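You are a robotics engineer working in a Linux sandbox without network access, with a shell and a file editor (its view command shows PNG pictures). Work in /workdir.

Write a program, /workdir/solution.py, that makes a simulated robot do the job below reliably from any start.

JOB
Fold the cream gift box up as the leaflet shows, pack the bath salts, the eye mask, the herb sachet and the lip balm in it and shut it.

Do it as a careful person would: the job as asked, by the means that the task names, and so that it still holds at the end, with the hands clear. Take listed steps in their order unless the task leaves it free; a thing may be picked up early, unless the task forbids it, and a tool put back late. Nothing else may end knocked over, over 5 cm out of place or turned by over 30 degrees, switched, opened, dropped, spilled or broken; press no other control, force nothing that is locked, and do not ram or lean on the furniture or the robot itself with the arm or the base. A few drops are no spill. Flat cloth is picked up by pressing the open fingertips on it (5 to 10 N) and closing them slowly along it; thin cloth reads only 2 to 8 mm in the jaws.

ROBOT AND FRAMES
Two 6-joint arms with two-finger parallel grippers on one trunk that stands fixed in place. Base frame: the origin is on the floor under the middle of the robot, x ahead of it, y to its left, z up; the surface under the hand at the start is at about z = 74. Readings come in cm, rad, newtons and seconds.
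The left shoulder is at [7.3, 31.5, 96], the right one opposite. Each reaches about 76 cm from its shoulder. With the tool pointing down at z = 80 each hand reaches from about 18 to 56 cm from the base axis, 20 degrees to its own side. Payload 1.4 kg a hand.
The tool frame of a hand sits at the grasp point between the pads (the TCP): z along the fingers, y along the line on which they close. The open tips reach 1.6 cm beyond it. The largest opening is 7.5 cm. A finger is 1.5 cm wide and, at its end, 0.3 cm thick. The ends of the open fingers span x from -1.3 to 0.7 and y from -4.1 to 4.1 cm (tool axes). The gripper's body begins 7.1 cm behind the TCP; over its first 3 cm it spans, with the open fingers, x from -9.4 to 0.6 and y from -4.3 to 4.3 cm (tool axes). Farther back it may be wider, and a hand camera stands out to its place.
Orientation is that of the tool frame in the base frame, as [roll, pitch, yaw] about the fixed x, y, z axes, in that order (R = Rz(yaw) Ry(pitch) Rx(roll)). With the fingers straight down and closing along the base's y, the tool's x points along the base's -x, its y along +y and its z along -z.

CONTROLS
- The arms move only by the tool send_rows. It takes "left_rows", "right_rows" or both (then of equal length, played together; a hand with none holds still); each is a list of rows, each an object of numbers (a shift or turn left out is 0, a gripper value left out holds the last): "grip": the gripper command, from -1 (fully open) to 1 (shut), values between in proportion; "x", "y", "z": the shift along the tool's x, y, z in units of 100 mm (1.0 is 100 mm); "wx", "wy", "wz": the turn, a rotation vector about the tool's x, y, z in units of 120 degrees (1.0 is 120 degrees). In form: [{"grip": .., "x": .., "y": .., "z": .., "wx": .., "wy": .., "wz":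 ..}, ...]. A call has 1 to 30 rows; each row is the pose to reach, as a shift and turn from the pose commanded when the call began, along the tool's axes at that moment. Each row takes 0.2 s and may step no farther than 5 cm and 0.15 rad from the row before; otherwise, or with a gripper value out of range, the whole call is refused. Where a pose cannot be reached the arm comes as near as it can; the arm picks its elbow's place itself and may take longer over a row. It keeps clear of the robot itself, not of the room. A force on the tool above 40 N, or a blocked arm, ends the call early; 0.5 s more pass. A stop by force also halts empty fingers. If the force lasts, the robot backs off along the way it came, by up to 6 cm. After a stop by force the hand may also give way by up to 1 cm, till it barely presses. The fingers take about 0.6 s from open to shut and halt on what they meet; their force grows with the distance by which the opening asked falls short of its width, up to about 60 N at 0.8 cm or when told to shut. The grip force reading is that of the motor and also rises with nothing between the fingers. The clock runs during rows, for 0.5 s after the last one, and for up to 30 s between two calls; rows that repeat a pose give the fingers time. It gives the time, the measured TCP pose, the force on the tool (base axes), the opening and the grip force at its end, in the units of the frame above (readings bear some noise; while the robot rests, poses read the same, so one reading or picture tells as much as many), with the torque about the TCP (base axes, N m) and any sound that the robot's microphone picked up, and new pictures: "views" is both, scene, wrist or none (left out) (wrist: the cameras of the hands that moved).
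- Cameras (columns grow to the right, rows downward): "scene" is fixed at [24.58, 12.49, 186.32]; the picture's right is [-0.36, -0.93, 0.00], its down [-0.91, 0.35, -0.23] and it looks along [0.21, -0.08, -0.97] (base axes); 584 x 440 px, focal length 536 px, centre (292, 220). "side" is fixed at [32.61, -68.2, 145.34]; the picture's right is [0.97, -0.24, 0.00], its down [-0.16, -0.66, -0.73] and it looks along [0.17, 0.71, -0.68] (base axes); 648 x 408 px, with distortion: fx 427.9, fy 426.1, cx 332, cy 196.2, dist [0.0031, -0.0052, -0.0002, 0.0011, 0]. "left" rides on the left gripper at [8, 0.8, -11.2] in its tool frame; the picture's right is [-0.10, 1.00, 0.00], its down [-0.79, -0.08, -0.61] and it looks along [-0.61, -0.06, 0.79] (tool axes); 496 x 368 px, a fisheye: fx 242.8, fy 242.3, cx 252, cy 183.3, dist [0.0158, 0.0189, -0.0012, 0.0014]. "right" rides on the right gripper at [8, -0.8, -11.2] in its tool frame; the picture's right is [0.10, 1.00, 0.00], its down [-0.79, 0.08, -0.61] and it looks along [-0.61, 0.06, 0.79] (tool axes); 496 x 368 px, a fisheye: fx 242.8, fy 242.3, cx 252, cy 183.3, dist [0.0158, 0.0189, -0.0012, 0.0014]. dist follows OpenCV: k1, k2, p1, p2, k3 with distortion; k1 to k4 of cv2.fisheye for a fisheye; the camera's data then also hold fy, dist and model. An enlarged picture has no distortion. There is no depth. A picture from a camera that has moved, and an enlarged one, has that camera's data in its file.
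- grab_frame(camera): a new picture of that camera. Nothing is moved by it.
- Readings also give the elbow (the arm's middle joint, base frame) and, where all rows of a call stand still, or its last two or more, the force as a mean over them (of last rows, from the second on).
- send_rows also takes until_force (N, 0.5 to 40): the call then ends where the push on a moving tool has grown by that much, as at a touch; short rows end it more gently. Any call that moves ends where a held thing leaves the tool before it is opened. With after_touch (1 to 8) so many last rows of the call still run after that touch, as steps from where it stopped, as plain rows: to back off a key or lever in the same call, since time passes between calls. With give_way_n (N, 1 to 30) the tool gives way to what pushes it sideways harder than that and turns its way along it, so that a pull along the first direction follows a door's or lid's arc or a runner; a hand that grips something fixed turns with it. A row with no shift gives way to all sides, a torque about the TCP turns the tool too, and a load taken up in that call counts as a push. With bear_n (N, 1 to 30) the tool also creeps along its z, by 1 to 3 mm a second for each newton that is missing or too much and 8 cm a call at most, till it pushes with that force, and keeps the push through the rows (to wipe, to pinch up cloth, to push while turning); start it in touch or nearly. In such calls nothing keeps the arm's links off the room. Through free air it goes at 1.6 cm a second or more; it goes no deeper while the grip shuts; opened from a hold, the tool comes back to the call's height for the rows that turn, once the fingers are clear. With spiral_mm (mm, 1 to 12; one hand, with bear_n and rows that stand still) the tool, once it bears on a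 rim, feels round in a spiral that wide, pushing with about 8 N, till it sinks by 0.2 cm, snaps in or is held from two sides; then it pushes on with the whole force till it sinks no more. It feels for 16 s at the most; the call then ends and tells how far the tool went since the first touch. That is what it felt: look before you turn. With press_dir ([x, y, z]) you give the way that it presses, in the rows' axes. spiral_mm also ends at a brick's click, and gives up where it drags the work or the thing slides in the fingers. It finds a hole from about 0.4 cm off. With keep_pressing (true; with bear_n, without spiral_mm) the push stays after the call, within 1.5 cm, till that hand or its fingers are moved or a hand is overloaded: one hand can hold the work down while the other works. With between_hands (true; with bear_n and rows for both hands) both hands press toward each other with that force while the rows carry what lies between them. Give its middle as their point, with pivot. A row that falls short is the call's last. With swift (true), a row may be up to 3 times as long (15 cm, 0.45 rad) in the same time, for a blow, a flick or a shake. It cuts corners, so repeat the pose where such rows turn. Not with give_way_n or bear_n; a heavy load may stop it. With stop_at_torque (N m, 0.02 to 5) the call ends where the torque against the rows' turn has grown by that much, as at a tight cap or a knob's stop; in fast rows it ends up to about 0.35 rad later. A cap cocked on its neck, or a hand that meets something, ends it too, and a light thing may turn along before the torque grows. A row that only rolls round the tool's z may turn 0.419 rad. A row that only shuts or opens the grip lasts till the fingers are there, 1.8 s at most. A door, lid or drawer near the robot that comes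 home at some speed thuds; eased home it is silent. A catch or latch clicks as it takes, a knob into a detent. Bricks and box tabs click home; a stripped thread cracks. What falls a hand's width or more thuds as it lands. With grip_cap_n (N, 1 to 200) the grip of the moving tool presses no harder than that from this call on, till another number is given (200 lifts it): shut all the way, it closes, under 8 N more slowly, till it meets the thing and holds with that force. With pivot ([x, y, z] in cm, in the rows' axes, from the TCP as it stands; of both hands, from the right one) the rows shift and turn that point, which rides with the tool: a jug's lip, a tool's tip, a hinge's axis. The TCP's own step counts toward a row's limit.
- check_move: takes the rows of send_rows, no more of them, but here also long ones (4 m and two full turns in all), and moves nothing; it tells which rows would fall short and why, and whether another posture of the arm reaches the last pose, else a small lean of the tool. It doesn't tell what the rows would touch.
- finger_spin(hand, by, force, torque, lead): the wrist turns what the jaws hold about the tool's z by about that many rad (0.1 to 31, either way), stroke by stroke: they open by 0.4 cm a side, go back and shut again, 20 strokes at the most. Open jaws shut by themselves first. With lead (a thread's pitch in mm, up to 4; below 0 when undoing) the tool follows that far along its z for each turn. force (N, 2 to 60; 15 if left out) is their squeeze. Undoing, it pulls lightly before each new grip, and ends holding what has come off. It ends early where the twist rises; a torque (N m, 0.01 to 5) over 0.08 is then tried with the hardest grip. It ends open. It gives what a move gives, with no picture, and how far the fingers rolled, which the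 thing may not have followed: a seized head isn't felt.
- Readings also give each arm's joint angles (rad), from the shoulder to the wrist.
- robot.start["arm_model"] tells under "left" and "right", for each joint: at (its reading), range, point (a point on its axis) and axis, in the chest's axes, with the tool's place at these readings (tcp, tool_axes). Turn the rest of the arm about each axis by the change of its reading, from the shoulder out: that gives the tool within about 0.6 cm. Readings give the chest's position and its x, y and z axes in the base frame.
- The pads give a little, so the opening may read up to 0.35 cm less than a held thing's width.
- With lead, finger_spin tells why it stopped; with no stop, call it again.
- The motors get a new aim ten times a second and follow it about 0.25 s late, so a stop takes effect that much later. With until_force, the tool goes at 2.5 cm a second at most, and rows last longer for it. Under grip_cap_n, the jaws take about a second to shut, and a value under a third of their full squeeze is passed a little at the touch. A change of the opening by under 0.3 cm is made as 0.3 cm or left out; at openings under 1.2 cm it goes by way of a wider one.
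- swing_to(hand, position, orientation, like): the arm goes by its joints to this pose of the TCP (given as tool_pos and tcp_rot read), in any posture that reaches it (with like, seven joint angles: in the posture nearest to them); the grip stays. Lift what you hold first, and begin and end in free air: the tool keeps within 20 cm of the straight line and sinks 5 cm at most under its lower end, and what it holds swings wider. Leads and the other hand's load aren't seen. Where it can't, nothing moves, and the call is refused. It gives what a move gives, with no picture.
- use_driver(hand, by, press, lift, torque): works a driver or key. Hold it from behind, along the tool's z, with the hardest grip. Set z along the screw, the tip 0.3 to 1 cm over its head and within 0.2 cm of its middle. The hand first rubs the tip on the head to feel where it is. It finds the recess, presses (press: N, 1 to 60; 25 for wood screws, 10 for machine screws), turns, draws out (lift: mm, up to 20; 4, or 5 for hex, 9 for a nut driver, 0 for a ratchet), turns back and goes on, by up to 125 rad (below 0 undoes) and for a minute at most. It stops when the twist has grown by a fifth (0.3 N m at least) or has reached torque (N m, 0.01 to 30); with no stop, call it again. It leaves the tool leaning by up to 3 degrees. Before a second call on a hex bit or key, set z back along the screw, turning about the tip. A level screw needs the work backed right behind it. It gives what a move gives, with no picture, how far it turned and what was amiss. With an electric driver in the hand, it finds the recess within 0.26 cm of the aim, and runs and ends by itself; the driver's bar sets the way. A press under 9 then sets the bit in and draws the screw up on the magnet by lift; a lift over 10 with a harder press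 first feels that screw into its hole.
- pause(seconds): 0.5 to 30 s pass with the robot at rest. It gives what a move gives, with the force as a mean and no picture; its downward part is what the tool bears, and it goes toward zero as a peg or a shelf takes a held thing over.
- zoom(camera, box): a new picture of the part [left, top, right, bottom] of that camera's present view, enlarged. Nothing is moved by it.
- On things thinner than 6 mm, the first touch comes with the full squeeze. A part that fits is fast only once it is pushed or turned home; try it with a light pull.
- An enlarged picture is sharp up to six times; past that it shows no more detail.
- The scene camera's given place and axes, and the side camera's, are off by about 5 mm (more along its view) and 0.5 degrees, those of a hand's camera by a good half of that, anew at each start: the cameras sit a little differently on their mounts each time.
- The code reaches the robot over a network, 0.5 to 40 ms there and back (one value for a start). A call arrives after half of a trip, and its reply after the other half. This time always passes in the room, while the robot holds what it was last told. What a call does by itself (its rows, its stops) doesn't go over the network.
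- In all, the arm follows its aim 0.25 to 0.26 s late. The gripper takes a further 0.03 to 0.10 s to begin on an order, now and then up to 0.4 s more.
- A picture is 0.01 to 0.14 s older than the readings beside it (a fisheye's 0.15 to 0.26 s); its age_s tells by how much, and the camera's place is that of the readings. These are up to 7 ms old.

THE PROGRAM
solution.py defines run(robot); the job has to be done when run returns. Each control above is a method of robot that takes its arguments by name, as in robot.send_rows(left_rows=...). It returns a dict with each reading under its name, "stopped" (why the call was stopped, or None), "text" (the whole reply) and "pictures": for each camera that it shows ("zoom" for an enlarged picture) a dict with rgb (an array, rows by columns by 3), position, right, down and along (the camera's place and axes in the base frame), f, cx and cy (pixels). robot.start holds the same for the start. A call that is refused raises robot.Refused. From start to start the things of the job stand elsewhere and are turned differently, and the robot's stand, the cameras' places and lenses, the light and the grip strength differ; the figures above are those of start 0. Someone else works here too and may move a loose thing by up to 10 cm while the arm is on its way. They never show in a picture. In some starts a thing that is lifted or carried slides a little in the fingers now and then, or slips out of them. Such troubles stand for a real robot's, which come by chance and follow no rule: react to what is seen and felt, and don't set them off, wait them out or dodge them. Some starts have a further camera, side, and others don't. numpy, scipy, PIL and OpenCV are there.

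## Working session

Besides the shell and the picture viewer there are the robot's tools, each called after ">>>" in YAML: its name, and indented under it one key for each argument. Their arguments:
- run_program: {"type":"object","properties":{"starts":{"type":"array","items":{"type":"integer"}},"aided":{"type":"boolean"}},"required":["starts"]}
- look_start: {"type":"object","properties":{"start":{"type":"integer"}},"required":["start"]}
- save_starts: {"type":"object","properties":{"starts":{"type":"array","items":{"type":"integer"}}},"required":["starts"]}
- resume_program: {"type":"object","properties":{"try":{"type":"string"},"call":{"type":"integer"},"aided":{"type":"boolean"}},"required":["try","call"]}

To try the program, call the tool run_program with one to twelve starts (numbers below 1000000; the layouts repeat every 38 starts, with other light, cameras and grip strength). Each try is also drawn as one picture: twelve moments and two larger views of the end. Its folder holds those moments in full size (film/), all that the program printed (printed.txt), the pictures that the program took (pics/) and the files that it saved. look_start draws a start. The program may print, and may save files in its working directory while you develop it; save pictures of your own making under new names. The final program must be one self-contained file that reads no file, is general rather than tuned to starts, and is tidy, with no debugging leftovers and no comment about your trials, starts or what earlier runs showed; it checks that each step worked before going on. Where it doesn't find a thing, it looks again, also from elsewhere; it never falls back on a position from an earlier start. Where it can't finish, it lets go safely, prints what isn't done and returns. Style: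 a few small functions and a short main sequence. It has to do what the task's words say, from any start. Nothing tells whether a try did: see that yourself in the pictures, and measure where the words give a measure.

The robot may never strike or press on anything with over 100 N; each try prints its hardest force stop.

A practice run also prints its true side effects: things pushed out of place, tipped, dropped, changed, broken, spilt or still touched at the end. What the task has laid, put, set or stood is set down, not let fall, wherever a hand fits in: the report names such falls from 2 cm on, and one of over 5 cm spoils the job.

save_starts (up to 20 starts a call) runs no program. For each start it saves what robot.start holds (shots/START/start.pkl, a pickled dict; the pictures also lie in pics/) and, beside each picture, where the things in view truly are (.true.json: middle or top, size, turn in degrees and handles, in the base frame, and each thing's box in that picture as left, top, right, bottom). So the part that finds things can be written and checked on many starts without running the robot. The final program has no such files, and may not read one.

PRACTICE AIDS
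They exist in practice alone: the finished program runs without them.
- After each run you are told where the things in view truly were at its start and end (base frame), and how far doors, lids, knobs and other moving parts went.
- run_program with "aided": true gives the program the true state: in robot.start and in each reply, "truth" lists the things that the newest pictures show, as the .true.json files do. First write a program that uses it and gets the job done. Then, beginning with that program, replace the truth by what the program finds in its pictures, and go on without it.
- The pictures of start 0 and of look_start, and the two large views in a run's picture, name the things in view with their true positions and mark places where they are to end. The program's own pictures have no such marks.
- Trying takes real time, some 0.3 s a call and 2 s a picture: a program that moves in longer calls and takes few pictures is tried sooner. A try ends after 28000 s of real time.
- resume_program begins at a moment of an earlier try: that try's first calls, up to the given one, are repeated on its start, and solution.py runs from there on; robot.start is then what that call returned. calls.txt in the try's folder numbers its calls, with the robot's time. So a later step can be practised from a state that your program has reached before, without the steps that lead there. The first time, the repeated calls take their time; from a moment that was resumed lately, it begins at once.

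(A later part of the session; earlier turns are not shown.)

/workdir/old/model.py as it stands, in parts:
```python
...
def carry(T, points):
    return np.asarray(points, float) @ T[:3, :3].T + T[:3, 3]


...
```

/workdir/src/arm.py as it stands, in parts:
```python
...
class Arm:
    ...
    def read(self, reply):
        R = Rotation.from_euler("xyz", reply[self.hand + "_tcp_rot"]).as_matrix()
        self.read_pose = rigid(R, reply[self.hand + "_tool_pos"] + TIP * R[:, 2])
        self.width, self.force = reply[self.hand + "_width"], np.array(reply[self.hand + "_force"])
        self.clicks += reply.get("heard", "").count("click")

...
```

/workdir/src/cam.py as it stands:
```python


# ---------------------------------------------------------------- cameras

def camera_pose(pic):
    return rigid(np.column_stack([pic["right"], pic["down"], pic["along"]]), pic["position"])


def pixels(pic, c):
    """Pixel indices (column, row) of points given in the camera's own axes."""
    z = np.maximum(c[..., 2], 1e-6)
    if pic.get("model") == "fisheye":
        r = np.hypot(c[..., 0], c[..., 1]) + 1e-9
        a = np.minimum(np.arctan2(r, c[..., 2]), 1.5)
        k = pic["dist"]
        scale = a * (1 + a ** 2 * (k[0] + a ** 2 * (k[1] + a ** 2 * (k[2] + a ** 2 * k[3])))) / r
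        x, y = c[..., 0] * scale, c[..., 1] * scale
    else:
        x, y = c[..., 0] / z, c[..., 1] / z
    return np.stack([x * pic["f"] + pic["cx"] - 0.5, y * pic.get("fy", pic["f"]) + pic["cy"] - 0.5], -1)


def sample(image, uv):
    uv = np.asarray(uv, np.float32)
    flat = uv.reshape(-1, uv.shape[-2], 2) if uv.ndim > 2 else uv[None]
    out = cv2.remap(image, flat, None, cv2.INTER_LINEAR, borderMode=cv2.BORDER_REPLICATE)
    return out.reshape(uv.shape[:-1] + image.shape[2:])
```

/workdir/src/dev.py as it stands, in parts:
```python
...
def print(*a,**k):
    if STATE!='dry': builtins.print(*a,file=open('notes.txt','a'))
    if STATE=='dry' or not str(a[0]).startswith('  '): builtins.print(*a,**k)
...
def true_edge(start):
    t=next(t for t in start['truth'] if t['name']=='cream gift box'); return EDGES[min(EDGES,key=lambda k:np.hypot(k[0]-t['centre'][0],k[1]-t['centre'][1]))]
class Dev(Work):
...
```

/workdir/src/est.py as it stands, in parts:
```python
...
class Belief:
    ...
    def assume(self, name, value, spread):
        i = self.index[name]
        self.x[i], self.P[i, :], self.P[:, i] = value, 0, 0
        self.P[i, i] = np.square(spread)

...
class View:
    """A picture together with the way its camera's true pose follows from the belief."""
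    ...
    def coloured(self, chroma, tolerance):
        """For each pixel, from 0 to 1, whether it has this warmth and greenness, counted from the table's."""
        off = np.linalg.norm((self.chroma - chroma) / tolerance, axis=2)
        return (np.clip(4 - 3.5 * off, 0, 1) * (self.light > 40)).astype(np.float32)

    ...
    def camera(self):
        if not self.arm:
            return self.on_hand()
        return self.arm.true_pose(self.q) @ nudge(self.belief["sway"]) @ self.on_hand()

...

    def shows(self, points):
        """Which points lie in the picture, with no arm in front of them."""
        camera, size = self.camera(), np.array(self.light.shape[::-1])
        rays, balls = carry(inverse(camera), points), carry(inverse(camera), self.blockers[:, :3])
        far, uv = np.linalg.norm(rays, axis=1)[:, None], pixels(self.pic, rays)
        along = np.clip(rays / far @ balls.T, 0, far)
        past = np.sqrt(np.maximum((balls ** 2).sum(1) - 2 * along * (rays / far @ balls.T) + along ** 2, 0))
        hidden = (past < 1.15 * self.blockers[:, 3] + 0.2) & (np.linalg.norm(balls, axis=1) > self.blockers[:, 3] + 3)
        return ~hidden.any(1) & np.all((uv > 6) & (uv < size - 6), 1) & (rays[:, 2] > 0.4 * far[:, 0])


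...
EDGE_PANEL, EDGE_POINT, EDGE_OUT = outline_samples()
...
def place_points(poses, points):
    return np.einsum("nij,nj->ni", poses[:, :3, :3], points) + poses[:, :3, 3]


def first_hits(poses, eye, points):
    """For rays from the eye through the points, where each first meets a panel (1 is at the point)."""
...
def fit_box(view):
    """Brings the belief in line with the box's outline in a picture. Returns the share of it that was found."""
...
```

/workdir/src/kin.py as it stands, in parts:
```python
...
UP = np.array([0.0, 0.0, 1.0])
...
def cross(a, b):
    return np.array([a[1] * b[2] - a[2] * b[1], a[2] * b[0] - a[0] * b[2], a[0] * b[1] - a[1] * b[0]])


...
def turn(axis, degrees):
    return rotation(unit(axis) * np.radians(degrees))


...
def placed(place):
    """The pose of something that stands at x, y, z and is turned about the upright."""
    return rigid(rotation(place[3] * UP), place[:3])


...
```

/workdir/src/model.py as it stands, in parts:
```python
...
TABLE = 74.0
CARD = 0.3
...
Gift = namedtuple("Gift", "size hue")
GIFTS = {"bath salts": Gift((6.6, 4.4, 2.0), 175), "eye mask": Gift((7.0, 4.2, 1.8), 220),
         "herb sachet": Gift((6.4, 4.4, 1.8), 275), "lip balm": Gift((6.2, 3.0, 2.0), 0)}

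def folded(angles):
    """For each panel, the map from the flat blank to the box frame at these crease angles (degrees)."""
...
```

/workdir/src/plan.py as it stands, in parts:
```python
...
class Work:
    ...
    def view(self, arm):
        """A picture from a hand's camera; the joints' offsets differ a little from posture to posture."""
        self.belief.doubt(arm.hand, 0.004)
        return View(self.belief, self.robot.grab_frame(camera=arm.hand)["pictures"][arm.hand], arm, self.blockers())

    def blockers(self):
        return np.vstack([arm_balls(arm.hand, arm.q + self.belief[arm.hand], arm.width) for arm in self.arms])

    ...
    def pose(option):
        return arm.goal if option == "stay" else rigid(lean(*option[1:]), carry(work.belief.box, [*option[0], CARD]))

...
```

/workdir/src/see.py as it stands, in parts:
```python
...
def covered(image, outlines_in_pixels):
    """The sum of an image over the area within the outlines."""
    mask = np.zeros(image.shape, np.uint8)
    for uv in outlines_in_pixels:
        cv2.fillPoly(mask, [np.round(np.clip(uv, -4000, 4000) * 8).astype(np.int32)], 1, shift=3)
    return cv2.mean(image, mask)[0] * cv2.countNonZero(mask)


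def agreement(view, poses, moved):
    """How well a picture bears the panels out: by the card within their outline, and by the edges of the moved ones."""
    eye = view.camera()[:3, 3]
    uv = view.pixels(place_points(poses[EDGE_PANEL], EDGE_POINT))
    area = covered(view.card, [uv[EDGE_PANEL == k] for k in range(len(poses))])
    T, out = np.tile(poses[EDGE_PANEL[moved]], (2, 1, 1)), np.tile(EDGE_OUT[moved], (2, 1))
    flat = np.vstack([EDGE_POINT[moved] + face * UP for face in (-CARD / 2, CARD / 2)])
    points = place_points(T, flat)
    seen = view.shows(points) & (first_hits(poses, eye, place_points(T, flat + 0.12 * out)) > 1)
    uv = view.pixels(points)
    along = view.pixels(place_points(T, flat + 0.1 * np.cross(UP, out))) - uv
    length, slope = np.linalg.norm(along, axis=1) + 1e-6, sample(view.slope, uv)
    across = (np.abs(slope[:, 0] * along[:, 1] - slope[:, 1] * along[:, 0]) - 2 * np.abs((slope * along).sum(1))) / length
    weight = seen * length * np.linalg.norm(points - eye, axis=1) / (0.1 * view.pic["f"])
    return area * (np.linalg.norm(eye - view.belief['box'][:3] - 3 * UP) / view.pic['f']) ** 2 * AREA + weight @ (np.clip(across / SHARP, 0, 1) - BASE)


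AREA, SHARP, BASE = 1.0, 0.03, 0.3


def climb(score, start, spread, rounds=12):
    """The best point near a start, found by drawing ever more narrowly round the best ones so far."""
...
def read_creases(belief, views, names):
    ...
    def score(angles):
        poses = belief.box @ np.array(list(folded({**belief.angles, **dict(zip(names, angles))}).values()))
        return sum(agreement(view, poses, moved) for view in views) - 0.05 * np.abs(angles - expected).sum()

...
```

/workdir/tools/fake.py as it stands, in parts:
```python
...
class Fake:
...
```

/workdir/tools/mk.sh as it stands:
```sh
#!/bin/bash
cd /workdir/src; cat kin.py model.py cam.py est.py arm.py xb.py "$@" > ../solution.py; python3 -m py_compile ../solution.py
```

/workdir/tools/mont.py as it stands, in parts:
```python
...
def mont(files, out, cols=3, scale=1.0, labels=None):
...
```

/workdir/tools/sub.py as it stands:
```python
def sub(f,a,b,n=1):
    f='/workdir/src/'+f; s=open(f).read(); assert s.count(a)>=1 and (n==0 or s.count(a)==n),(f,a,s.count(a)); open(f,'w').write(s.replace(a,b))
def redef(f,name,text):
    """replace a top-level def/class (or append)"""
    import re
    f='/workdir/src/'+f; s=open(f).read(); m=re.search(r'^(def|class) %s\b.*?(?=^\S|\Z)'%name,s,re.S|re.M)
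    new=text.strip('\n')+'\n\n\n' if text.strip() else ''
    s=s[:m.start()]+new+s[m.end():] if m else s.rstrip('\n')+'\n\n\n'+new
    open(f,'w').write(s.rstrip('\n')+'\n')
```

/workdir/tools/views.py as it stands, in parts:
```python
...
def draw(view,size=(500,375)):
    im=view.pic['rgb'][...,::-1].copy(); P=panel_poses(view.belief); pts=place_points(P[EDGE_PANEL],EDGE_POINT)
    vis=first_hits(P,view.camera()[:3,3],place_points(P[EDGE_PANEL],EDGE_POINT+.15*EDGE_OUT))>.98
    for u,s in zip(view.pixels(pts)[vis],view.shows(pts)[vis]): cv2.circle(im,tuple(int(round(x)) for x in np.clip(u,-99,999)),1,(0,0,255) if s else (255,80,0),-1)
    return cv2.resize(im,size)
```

View /tmp/m.png

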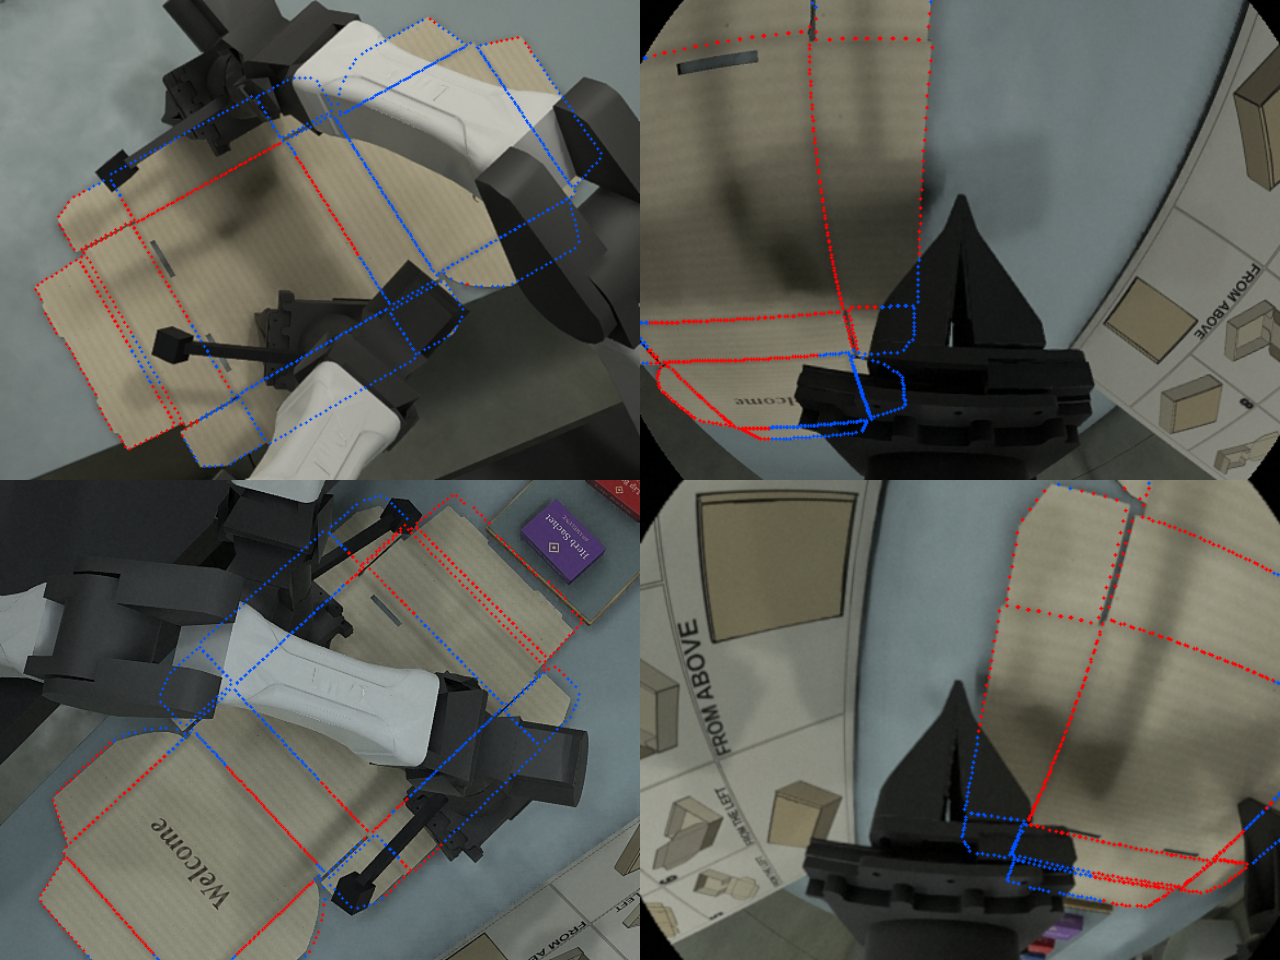

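```bash
cd /workdir && export OMP_NUM_THREADS=1 OPENBLAS_NUM_THREADS=1 && python3 - <<'E'
import sys; sys.path.insert(0,'tools')
from sub import *
redef('see.py','agreement','''
def agreement(view, poses, moved):
    """How well a picture bears the panels out: by the card within their outline, and by the edges of the moved ones."""
    eye = view.camera()[:3, 3]
    uv = view.pixels(place_points(poses[EDGE_PANEL], EDGE_POINT))
    area = covered(view.card, [uv[EDGE_PANEL == k] for k in range(len(poses))]) / view.scale(poses[0, :3, 3]) ** 2
    T, out = np.tile(poses[EDGE_PANEL[moved]], (2, 1, 1)), np.tile(EDGE_OUT[moved], (2, 1))
    flat = np.vstack([EDGE_POINT[moved] + face * UP for face in (-CARD / 2, CARD / 2)])
    points = place_points(T, flat)
    seen = (view.shows(points) & (first_hits(poses, eye, place_points(T, flat + 0.12 * out)) > 1)).reshape(2, -1)
    uv = view.pixels(points)
    along = (view.pixels(place_points(T, flat + 0.1 * np.cross(UP, out))) - uv) * 10
    length, slope = np.linalg.norm(along, axis=1) + 1e-6, sample(view.slope, uv)
    across = (np.abs(slope[:, 0] * along[:, 1] - slope[:, 1] * along[:, 0]) - 2 * np.abs((slope * along).sum(1))) / length
    weight = (seen / np.maximum(seen.sum(0), 1)).ravel() * length / view.scale(points)
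    return area + weight @ (np.tanh(np.maximum(across, 0) / 0.03) - 0.25)
''')
sub('see.py',"AREA, SHARP, BASE = 1.0, 0.03, 0.3\n\n\n","")
sub('see.py',"- 0.05 * np.abs(angles - expected).sum()","- np.log1p(((angles - expected) / 6) ** 2).sum()")
sub('est.py','''    def shows(self''','''    def scale(self, points):
        """Pixels to the cm."""
        return self.pic["f"] / np.linalg.norm(points - self.camera()[:3, 3], axis=-1)

    def shows(self''')
sub('model.py','''GIFTS = {"bath salts": Gift((6.6, 4.4, 2.0), 175), "eye mask": Gift((7.0, 4.2, 1.8), 220),
         "herb sachet": Gift((6.4, 4.4, 1.8), 275), "lip balm": Gift((6.2, 3.0, 2.0), 0)}''','''GIFTS = {"bath salts": Gift((6.6, 4.4, 2.0), 149), "eye mask": Gift((7.0, 4.2, 1.8), 192),
         "herb sachet": Gift((6.4, 4.4, 1.8), 256), "lip balm": Gift((6.2, 3.0, 2.0), 336)}''')
sub('cam.py',"borderMode=cv2.BORDER_REPLICATE","borderMode=border")
sub('cam.py',"def sample(image, uv):","def sample(image, uv, border=cv2.BORDER_REPLICATE):")
sub('est.py','''    def scale(self''','''    def at(self, image, points):
        """An image's values where these points fall; 0 outside the picture."""
        return sample(image, self.pixels(points), cv2.BORDER_CONSTANT)

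    def scale(self''')
E
cat >> src/see.py <<'E'


# ---------------------------------------------------------------- finding things

LEAFLET = np.array([21.0, 9.65, 26.5])      # it stands like a tent: half its width, half its depth, its height
PAPER = (0.2, 0.0)
CORNERS = np.array(list(product((-0.5, 0.5), repeat=3)))


def plane(xs, ys, z):
    return np.stack(np.meshgrid(xs, ys, [z], indexing="ij"), -1)[:, :, 0]


def table_edge(view):
    """How far ahead the table begins: the farthest line across the picture of those near the robot."""
    xs = np.arange(10, 42, 0.2)
    picture = sample(view.pic["rgb"], view.pixels(plane(xs, np.arange(-60, 50, 0.5), TABLE))).astype(float)
    step = np.percentile(np.linalg.norm(picture[4:] - picture[:-4], axis=2), 45, axis=1)
    last = np.nonzero(step >= min(max(0.22 * step.max(), 9), step.max()))[0].max()
    return xs[2 + np.argmax(step * (np.abs(np.arange(len(step)) - last) < 6))]


def table_tint(view, edge):
    """The table's colour as this camera shows it."""
    points = plane(edge + np.arange(3, 32), np.arange(-55, 55), TABLE).reshape(-1, 3)
    chroma = view.at(view.chroma, points)[view.shows(points)]
    return np.median(chroma[np.argsort(chroma[:, 0])][len(chroma) // 10:len(chroma) * 3 // 10], 0)


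def best_place(view, image, points, weights, xs, ys, turns, z=TABLE):
    """Where a thing's weighted points show best in an image, and how well (1 at most)."""
    def score(place):
        return view.at(image, carry(placed([*place[:2], z, np.radians(place[2])]), points)) @ weights / np.abs(weights).sum()

    starts = sorted((max(product(xs, ys, [yaw]), key=score) for yaw in turns), key=score)[-3:]
    found, (x, y, yaw) = max((climb(score, start, [1.5, 1.5, 6]) for start in starts), key=lambda pair: pair[0])
    return found, np.array([x, y, z, np.radians(yaw)])


def find_box(view, edge, turns):
    poses = np.array(list(folded(view.belief.angles).values()))[EDGE_PANEL[::3]]
    points = np.vstack([place_points(poses, (EDGE_POINT + out * EDGE_OUT)[::3]) for out in (-2.0, -0.5, 0.5)])
    return best_place(view, view.card, points, np.repeat([1, 1, -1], len(poses)), edge + np.arange(3, 40, 3), range(-45, 20, 3), turns)


def find_leaflet(view, edge):
    """The room that the leaflet takes up."""
    face = [[x, v - 1, v] for x, v in product(np.linspace(-0.96, 0.96, 14), np.linspace(0.03, 0.97, 10))]
    beside = [[x, -1.08, 0] for x in np.linspace(-1, 1, 30)] + [[x, v - 1, v] for x, v in product((-1.04, 1.04), np.linspace(0, 1, 10))]
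    found, place = best_place(view, view.coloured(PAPER, (0.06, 0.05)) - view.table, np.array(face + beside) * LEAFLET,
                              np.repeat([1, -1], [len(face), len(beside)]), edge + np.arange(36, 64, 3), range(-45, 25, 4), range(-130, -49, 10))
    balls = np.array([[x, side * (1 - v), v] for x, side, v in product(np.linspace(-1, 1, 11), (1, -1), np.linspace(0.04, 1, 7))])
    view.found = found
    return np.pad(carry(placed(place), balls * (LEAFLET - 1.5)), ((0, 0), (0, 1)), constant_values=2.6)


def gift_image(view, name):
    """1 where a picture has a gift's colour, and -1 where it shows the table, the board or the card."""
    along, across = np.moveaxis(view.chroma @ turn(UP, GIFTS[name].hue)[:2, :2], 2, 0)
    own = np.clip((along - 0.13 - 2.2 * np.abs(across)) / 0.08, 0, 1)
    return (own - (1 - own) * view.coloured((0.17, 0.0), (0.3, 0.09))).astype(np.float32)


def gift_fit(view, image, pose, size):
    """The area (square cm) of a gift's colour within its outline at that pose, less that of the ground."""
    return covered(image, [cv2.convexHull(view.pixels(carry(pose, CORNERS * size)).astype(np.float32))]) / view.scale(pose[:3, 3]) ** 2
E
cat > tools/v2.py <<'E'
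exec(open('/workdir/tools/views.py').read())
from multiprocessing import Pool
def one(s):
    w=Dev(Fake(s)); t=time.time(); pic=w.robot.start['pictures']['scene']; v=View(w.belief,pic,None,w.blockers(),0); e=table_edge(v); v=View(w.belief,pic,None,w.blockers(),table_tint(v,e))
    f,p=find_box(v,e,range(0,360,15)); w.belief.assume('box',p,[2,2,.05,.1]); sh=fit_box(v); T=w.robot.T['cream gift box']; L=find_leaflet(v,e)
    im=draw(v,v.light.shape[::-1])
    for u in v.pixels(L[:,:3]): cv2.circle(im,tuple(int(x) for x in u),2,(0,255,0),-1)
    return f"{s} e{e-true_edge(w.robot.start):.1f} {f:.2f} {sh:.2f} {w.belief['box'][:2]-T['centre'][:2]} {(np.degrees(w.belief['box'][3])-T['yaw']+180)%360-180:.0f} L {v.found:.2f} {L[:,0].mean()-e:.0f} {time.time()-t:.0f}s",cv2.resize(im,(240,180))
if __name__=='__main__':
    R=Pool(2).map(one,range(38)); print(' | '.join(r for r,_ in R)); mont([i for _,i in R],'/tmp/m.png',7)
E
python3 tools/v2.py
```

```text
0 e-0.0 0.38 0.98 [0.46 0.16] 0 L 0.79 51 2s | 1 e-0.0 0.38 0.97 [ 0.4  -0.02] -0 L 0.69 54 2s | 2 e-0.0 0.38 0.87 [0.19 0.96] -0 L 0.79 58 2s | 3 e-0.0 0.50 0.99 [ 0.18 -0.12] 1 L 0.72 50 2s | 4 e-0.0 0.48 0.94 [-1.08  0.73] -1 L 0.79 50 2s | 5 e-0.0 0.36 0.92 [0.3  0.51] -0 L 0.82 56 2s | 6 e-0.0 0.43 0.89 [-0.69  0.88] -0 L 0.79 46 2s | 7 e-0.0 0.40 0.97 [-0.11  1.35] 0 L 0.80 49 2s | 8 e-0.0 0.40 0.74 [-0.26 -0.12] 0 L 0.74 51 2s | 9 e-0.0 0.49 0.99 [-1.62 -0.3 ] 0 L 0.81 57 2s | 10 e-0.0 0.40 0.95 [-0.26  0.35] 1 L 0.79 72 2s | 11 e-0.0 0.41 0.74 [ 0.24 -0.03] 0 L 0.74 58 2s | 12 e-0.0 0.42 0.98 [ 0.29 -0.06] 0 L 0.81 49 2s | 13 e-0.0 0.48 0.92 [ 0.76 -0.64] 1 L 0.77 50 2s | 14 e-0.0 0.41 0.98 [0.75 0.26] 0 L 0.70 48 2s | 15 e-0.0 0.40 0.82 [-0.55  0.02] -1 L 0.81 69 2s | 16 e-0.0 0.36 0.86 [ 0.27 -0.14] 0 L 0.78 45 2s |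 17 e-0.0 0.50 0.91 [-0.44 -0.25] -0 L 0.80 47 2s | 18 e-0.0 0.43 0.91 [-0.11 -0.7 ] 1 L 0.80 56 2s | 19 e-0.0 0.39 0.96 [-0.74 -0.33] 0 L 0.77 47 2s | 20 e-0.0 0.31 0.90 [-2.01  0.01] -0 L 0.82 47 1s | 21 e-0.0 0.45 0.87 [-1.26  1.19] -0 L 0.77 46 1s | 22 e-0.0 0.38 0.99 [-0.67  0.23] 0 L 0.69 49 1s | 23 e-0.0 0.45 0.99 [-0.16  0.29] 0 L 0.80 50 1s | 24 e-0.0 0.48 0.81 [-0.22  1.03] 0 L 0.74 48 1s | 25 e-0.0 0.42 0.95 [0.02 1.  ] -0 L 0.66 49 2s | 26 e-0.0 0.49 0.77 [-0.04  0.76] 0 L 0.77 52 2s | 27 e-0.0 0.44 1.00 [1.21 0.23] -0 L 0.77 48 2s | 28 e-0.0 0.40 0.98 [-0.48 -0.24] 0 L 0.78 53 2s | 29 e-0.0 0.41 0.93 [-0.24 -0.24] -1 L 0.76 47 1s | 30 e-0.0 0.38 0.97 [0.76 0.16] -0 L 0.80 55 1s | 31 e-0.0 0.40 0.98 [-0.41 -0.69] -0 L 0.79 53 1s | 32 e-0.0 0.41 0.98 [ 0.83 -0.16] -0 L 0.69 56 1s | 33 e-0.2 0.43 0.99 [-0.04 -0.29] 0 L 0.81 55 1s | 34 e-0.0 0.36 0.97 [-0.64  0.38] -0 L 0.84 57 1s | 35 e-0.0 0.42 0.82 [-0.58 -0.18] -0 L 0.80 56 2s | 36 e-0.0 0.41 0.89 [-0.31  0.99] -0 L 0.73 53 1s | 37 e-0.0 0.42 0.98 [ 1.52 -0.91] -0 L 0.77 47 1s
```

View /tmp/m.png

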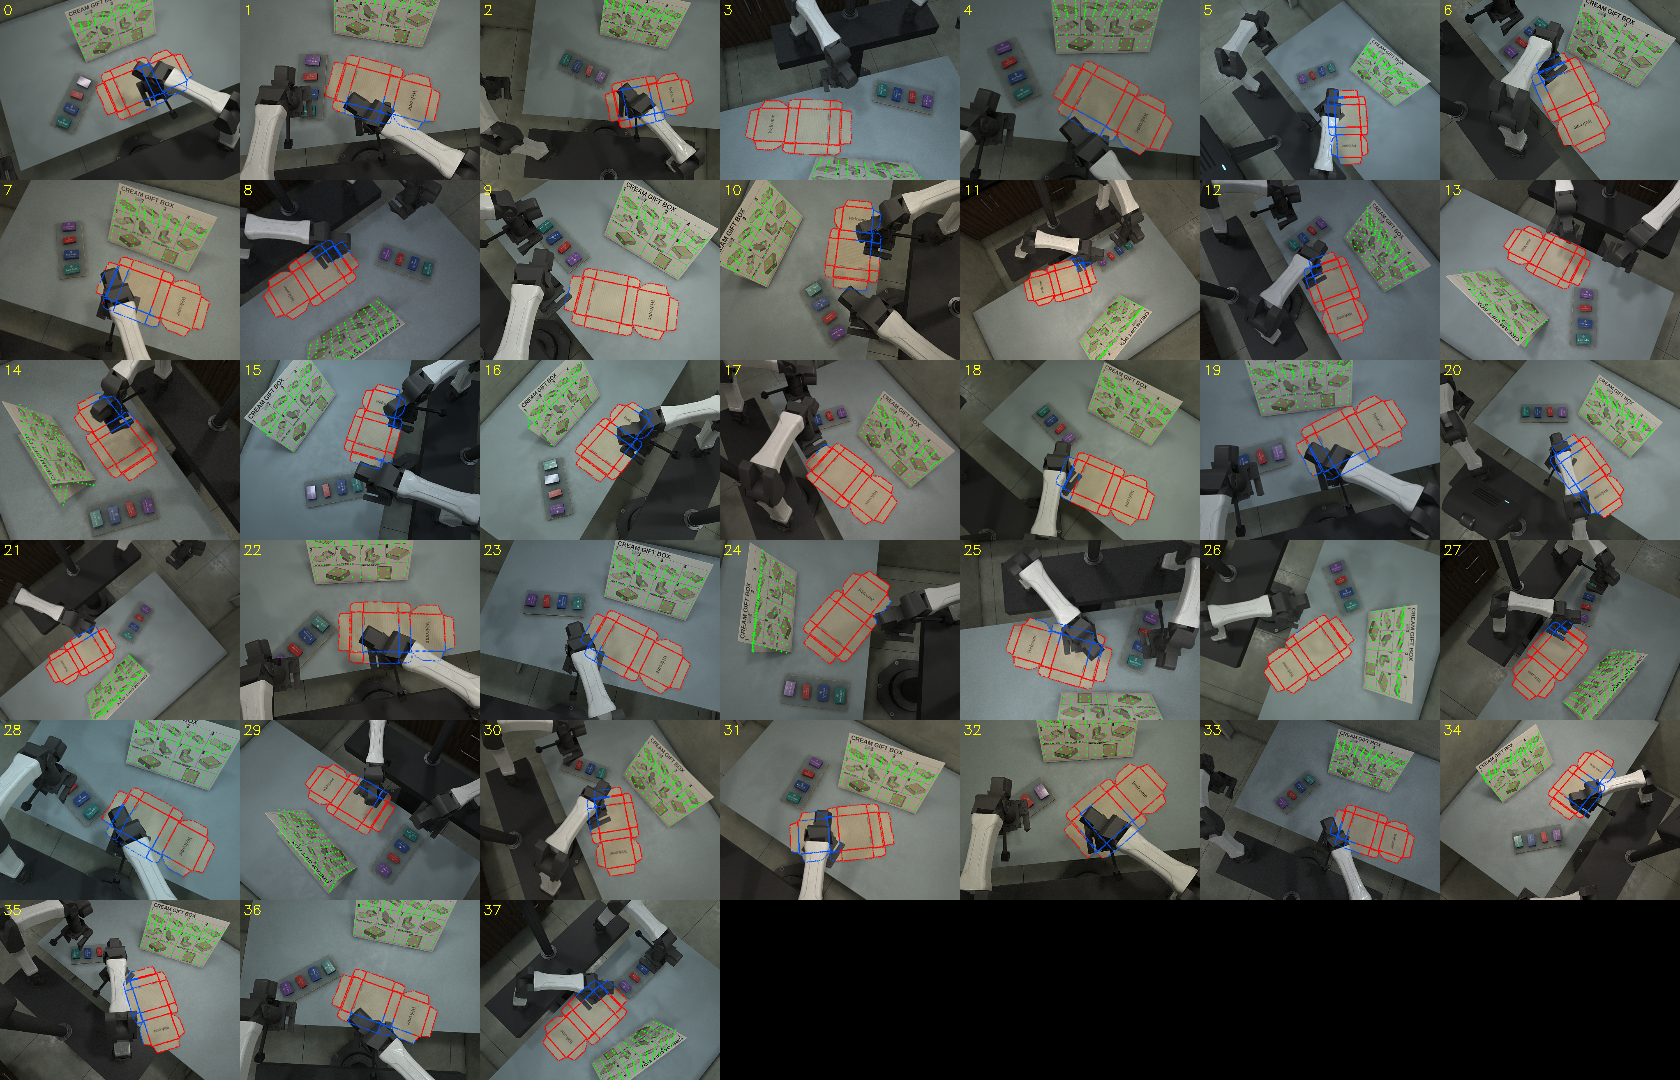

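```bash
cd /workdir && wc -l src/*.py tools/*.py && cat src/see.py
```

```text
   165 src/arm.py
    67 src/body.py
    27 src/cam.py
   124 src/dev.py
    13 src/e40.py
    18 src/e41.py
    20 src/e42.py
    17 src/e43.py
    25 src/e44.py
    23 src/e45.py
     9 src/e50.py
     4 src/e60.py
     1 src/edges.py
   232 src/est.py
   369 src/fold.py
   155 src/kin.py
     9 src/m1.py
    57 src/model.py
   216 src/pack.py
   119 src/place.py
   267 src/plan.py
   124 src/see.py
     9 tools/at.py
     8 tools/dr.py
     8 tools/dry.py
    22 tools/fake.py
    13 tools/layouts.py
    15 tools/lib.py
    14 tools/log.py
    10 tools/mk.py
    15 tools/mont.py
    10 tools/rect.py
    23 tools/scan.py
     9 tools/sub.py
    14 tools/t1.py
    12 tools/t10.py
    68 tools/t2.py
    16 tools/t3.py
    26 tools/t4.py
    14 tools/t5.py
    26 tools/t6.py
    21 tools/t7.py
    21 tools/t8.py
     8 tools/t9.py
    31 tools/v1.py
    10 tools/v2.py
    20 tools/views.py
    11 tools/why.py
  2515 total


# ---------------------------------------------------------------- reading the creases' angles

def lineage(name):
    return [name] + lineage(PANELS[name][0]) if name else []


def covered(image, outlines_in_pixels):
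    """The sum of an image over the area within the outlines."""
    mask = np.zeros(image.shape, np.uint8)
    for uv in outlines_in_pixels:
        cv2.fillPoly(mask, [np.round(np.clip(uv, -4000, 4000) * 8).astype(np.int32)], 1, shift=3)
    return cv2.mean(image, mask)[0] * cv2.countNonZero(mask)


def agreement(view, poses, moved):
    """How well a picture bears the panels out: by the card within their outline, and by the edges of the moved ones."""
    eye = view.camera()[:3, 3]
    uv = view.pixels(place_points(poses[EDGE_PANEL], EDGE_POINT))
    area = covered(view.card, [uv[EDGE_PANEL == k] for k in range(len(poses))]) / view.scale(poses[0, :3, 3]) ** 2
    T, out = np.tile(poses[EDGE_PANEL[moved]], (2, 1, 1)), np.tile(EDGE_OUT[moved], (2, 1))
    flat = np.vstack([EDGE_POINT[moved] + face * UP for face in (-CARD / 2, CARD / 2)])
    points = place_points(T, flat)
    seen = (view.shows(points) & (first_hits(poses, eye, place_points(T, flat + 0.12 * out)) > 1)).reshape(2, -1)
    uv = view.pixels(points)
    along = (view.pixels(place_points(T, flat + 0.1 * np.cross(UP, out))) - uv) * 10
    length, slope = np.linalg.norm(along, axis=1) + 1e-6, sample(view.slope, uv)
    across = (np.abs(slope[:, 0] * along[:, 1] - slope[:, 1] * along[:, 0]) - 2 * np.abs((slope * along).sum(1))) / length
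    weight = (seen / np.maximum(seen.sum(0), 1)).ravel() * length / view.scale(points)
    return area + weight @ (np.tanh(np.maximum(across, 0) / 0.03) - 0.25)


def climb(score, start, spread, rounds=12):
    """The best point near a start, found by drawing ever more narrowly round the best ones so far."""
    random, tried = np.random.default_rng(0), [(score(start), np.array(start))]
    shape = np.diag(np.square(spread) * np.ones(len(start)))
    for _ in range(rounds):
        tried += [(score(x), x) for x in random.multivariate_normal(tried[0][1], shape, 8 * len(start))]
        tried.sort(key=lambda pair: -pair[0])
        shape = 0.3 * shape + np.cov([x for _, x in tried[:3 * len(start)]], rowvar=False)
    return tried[0]


def read_creases(belief, views, names):
    """Turns these creases, in thought, to where the pictures agree best with them."""
    expected = np.array([belief.angles[name] for name in names])
    moved = np.array([bool(set(names) & set(lineage(name))) for name in PANELS])[EDGE_PANEL]

    def score(angles):
        poses = belief.box @ np.array(list(folded({**belief.angles, **dict(zip(names, angles))}).values()))
        return sum(agreement(view, poses, moved) for view in views) - np.log1p(((angles - expected) / 6) ** 2).sum()

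    best = expected
    for one in [*np.eye(len(names), dtype=bool)[::-1]] * min(len(names), 2):
        best = max([best] + [np.where(one, angle, best) for angle in range(-15, 112, 3)], key=score)
    for name, angle in zip(names, climb(score, best, 7.0, 4 * min(len(names), 3))[1]):
        belief.assume(name, angle, 3.0)


# ---------------------------------------------------------------- finding things

LEAFLET = np.array([21.0, 9.65, 26.5])      # it stands like a tent: half its width, half its depth, its height
PAPER = (0.2, 0.0)
CORNERS = np.array(list(product((-0.5, 0.5), repeat=3)))


def plane(xs, ys, z):
    return np.stack(np.meshgrid(xs, ys, [z], indexing="ij"), -1)[:, :, 0]


def table_edge(view):
    """How far ahead the table begins: the farthest line across the picture of those near the robot."""
    xs = np.arange(10, 42, 0.2)
    picture = sample(view.pic["rgb"], view.pixels(plane(xs, np.arange(-60, 50, 0.5), TABLE))).astype(float)
    step = np.percentile(np.linalg.norm(picture[4:] - picture[:-4], axis=2), 45, axis=1)
    last = np.nonzero(step >= min(max(0.22 * step.max(), 9), step.max()))[0].max()
    return xs[2 + np.argmax(step * (np.abs(np.arange(len(step)) - last) < 6))]


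def table_tint(view, edge):
    """The table's colour as this camera shows it."""
    points = plane(edge + np.arange(3, 32), np.arange(-55, 55), TABLE).reshape(-1, 3)
    chroma = view.at(view.chroma, points)[view.shows(points)]
    return np.median(chroma[np.argsort(chroma[:, 0])][len(chroma) // 10:len(chroma) * 3 // 10], 0)


def best_place(view, image, points, weights, xs, ys, turns, z=TABLE):
    """Where a thing's weighted points show best in an image, and how well (1 at most)."""
    def score(place):
        return view.at(image, carry(placed([*place[:2], z, np.radians(place[2])]), points)) @ weights / np.abs(weights).sum()

    starts = sorted((max(product(xs, ys, [yaw]), key=score) for yaw in turns), key=score)[-3:]
    found, (x, y, yaw) = max((climb(score, start, [1.5, 1.5, 6]) for start in starts), key=lambda pair: pair[0])
    return found, np.array([x, y, z, np.radians(yaw)])


def find_box(view, edge, turns):
    poses = np.array(list(folded(view.belief.angles).values()))[EDGE_PANEL[::3]]
    points = np.vstack([place_points(poses, (EDGE_POINT + out * EDGE_OUT)[::3]) for out in (-2.0, -0.5, 0.5)])
    return best_place(view, view.card, points, np.repeat([1, 1, -1], len(poses)), edge + np.arange(3, 40, 3), range(-45, 20, 3), turns)


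def find_leaflet(view, edge):
    """The room that the leaflet takes up."""
    face = [[x, v - 1, v] for x, v in product(np.linspace(-0.96, 0.96, 14), np.linspace(0.03, 0.97, 10))]
    beside = [[x, -1.08, 0] for x in np.linspace(-1, 1, 30)] + [[x, v - 1, v] for x, v in product((-1.04, 1.04), np.linspace(0, 1, 10))]
    found, place = best_place(view, view.coloured(PAPER, (0.06, 0.05)) - view.table, np.array(face + beside) * LEAFLET,
                              np.repeat([1, -1], [len(face), len(beside)]), edge + np.arange(36, 64, 3), range(-45, 25, 4), range(-130, -49, 10))
    balls = np.array([[x, side * (1 - v), v] for x, side, v in product(np.linspace(-1, 1, 11), (1, -1), np.linspace(0.04, 1, 7))])
    view.found = found
    return np.pad(carry(placed(place), balls * (LEAFLET - 1.5)), ((0, 0), (0, 1)), constant_values=2.6)


def gift_image(view, name):
    """1 where a picture has a gift's colour, and -1 where it shows the table, the board or the card."""
    along, across = np.moveaxis(view.chroma @ turn(UP, GIFTS[name].hue)[:2, :2], 2, 0)
    own = np.clip((along - 0.13 - 2.2 * np.abs(across)) / 0.08, 0, 1)
    return (own - (1 - own) * view.coloured((0.17, 0.0), (0.3, 0.09))).astype(np.float32)


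def gift_fit(view, image, pose, size):
    """The area (square cm) of a gift's colour within its outline at that pose, less that of the ground."""
    return covered(image, [cv2.convexHull(view.pixels(carry(pose, CORNERS * size)).astype(np.float32))]) / view.scale(pose[:3, 3]) ** 2
```

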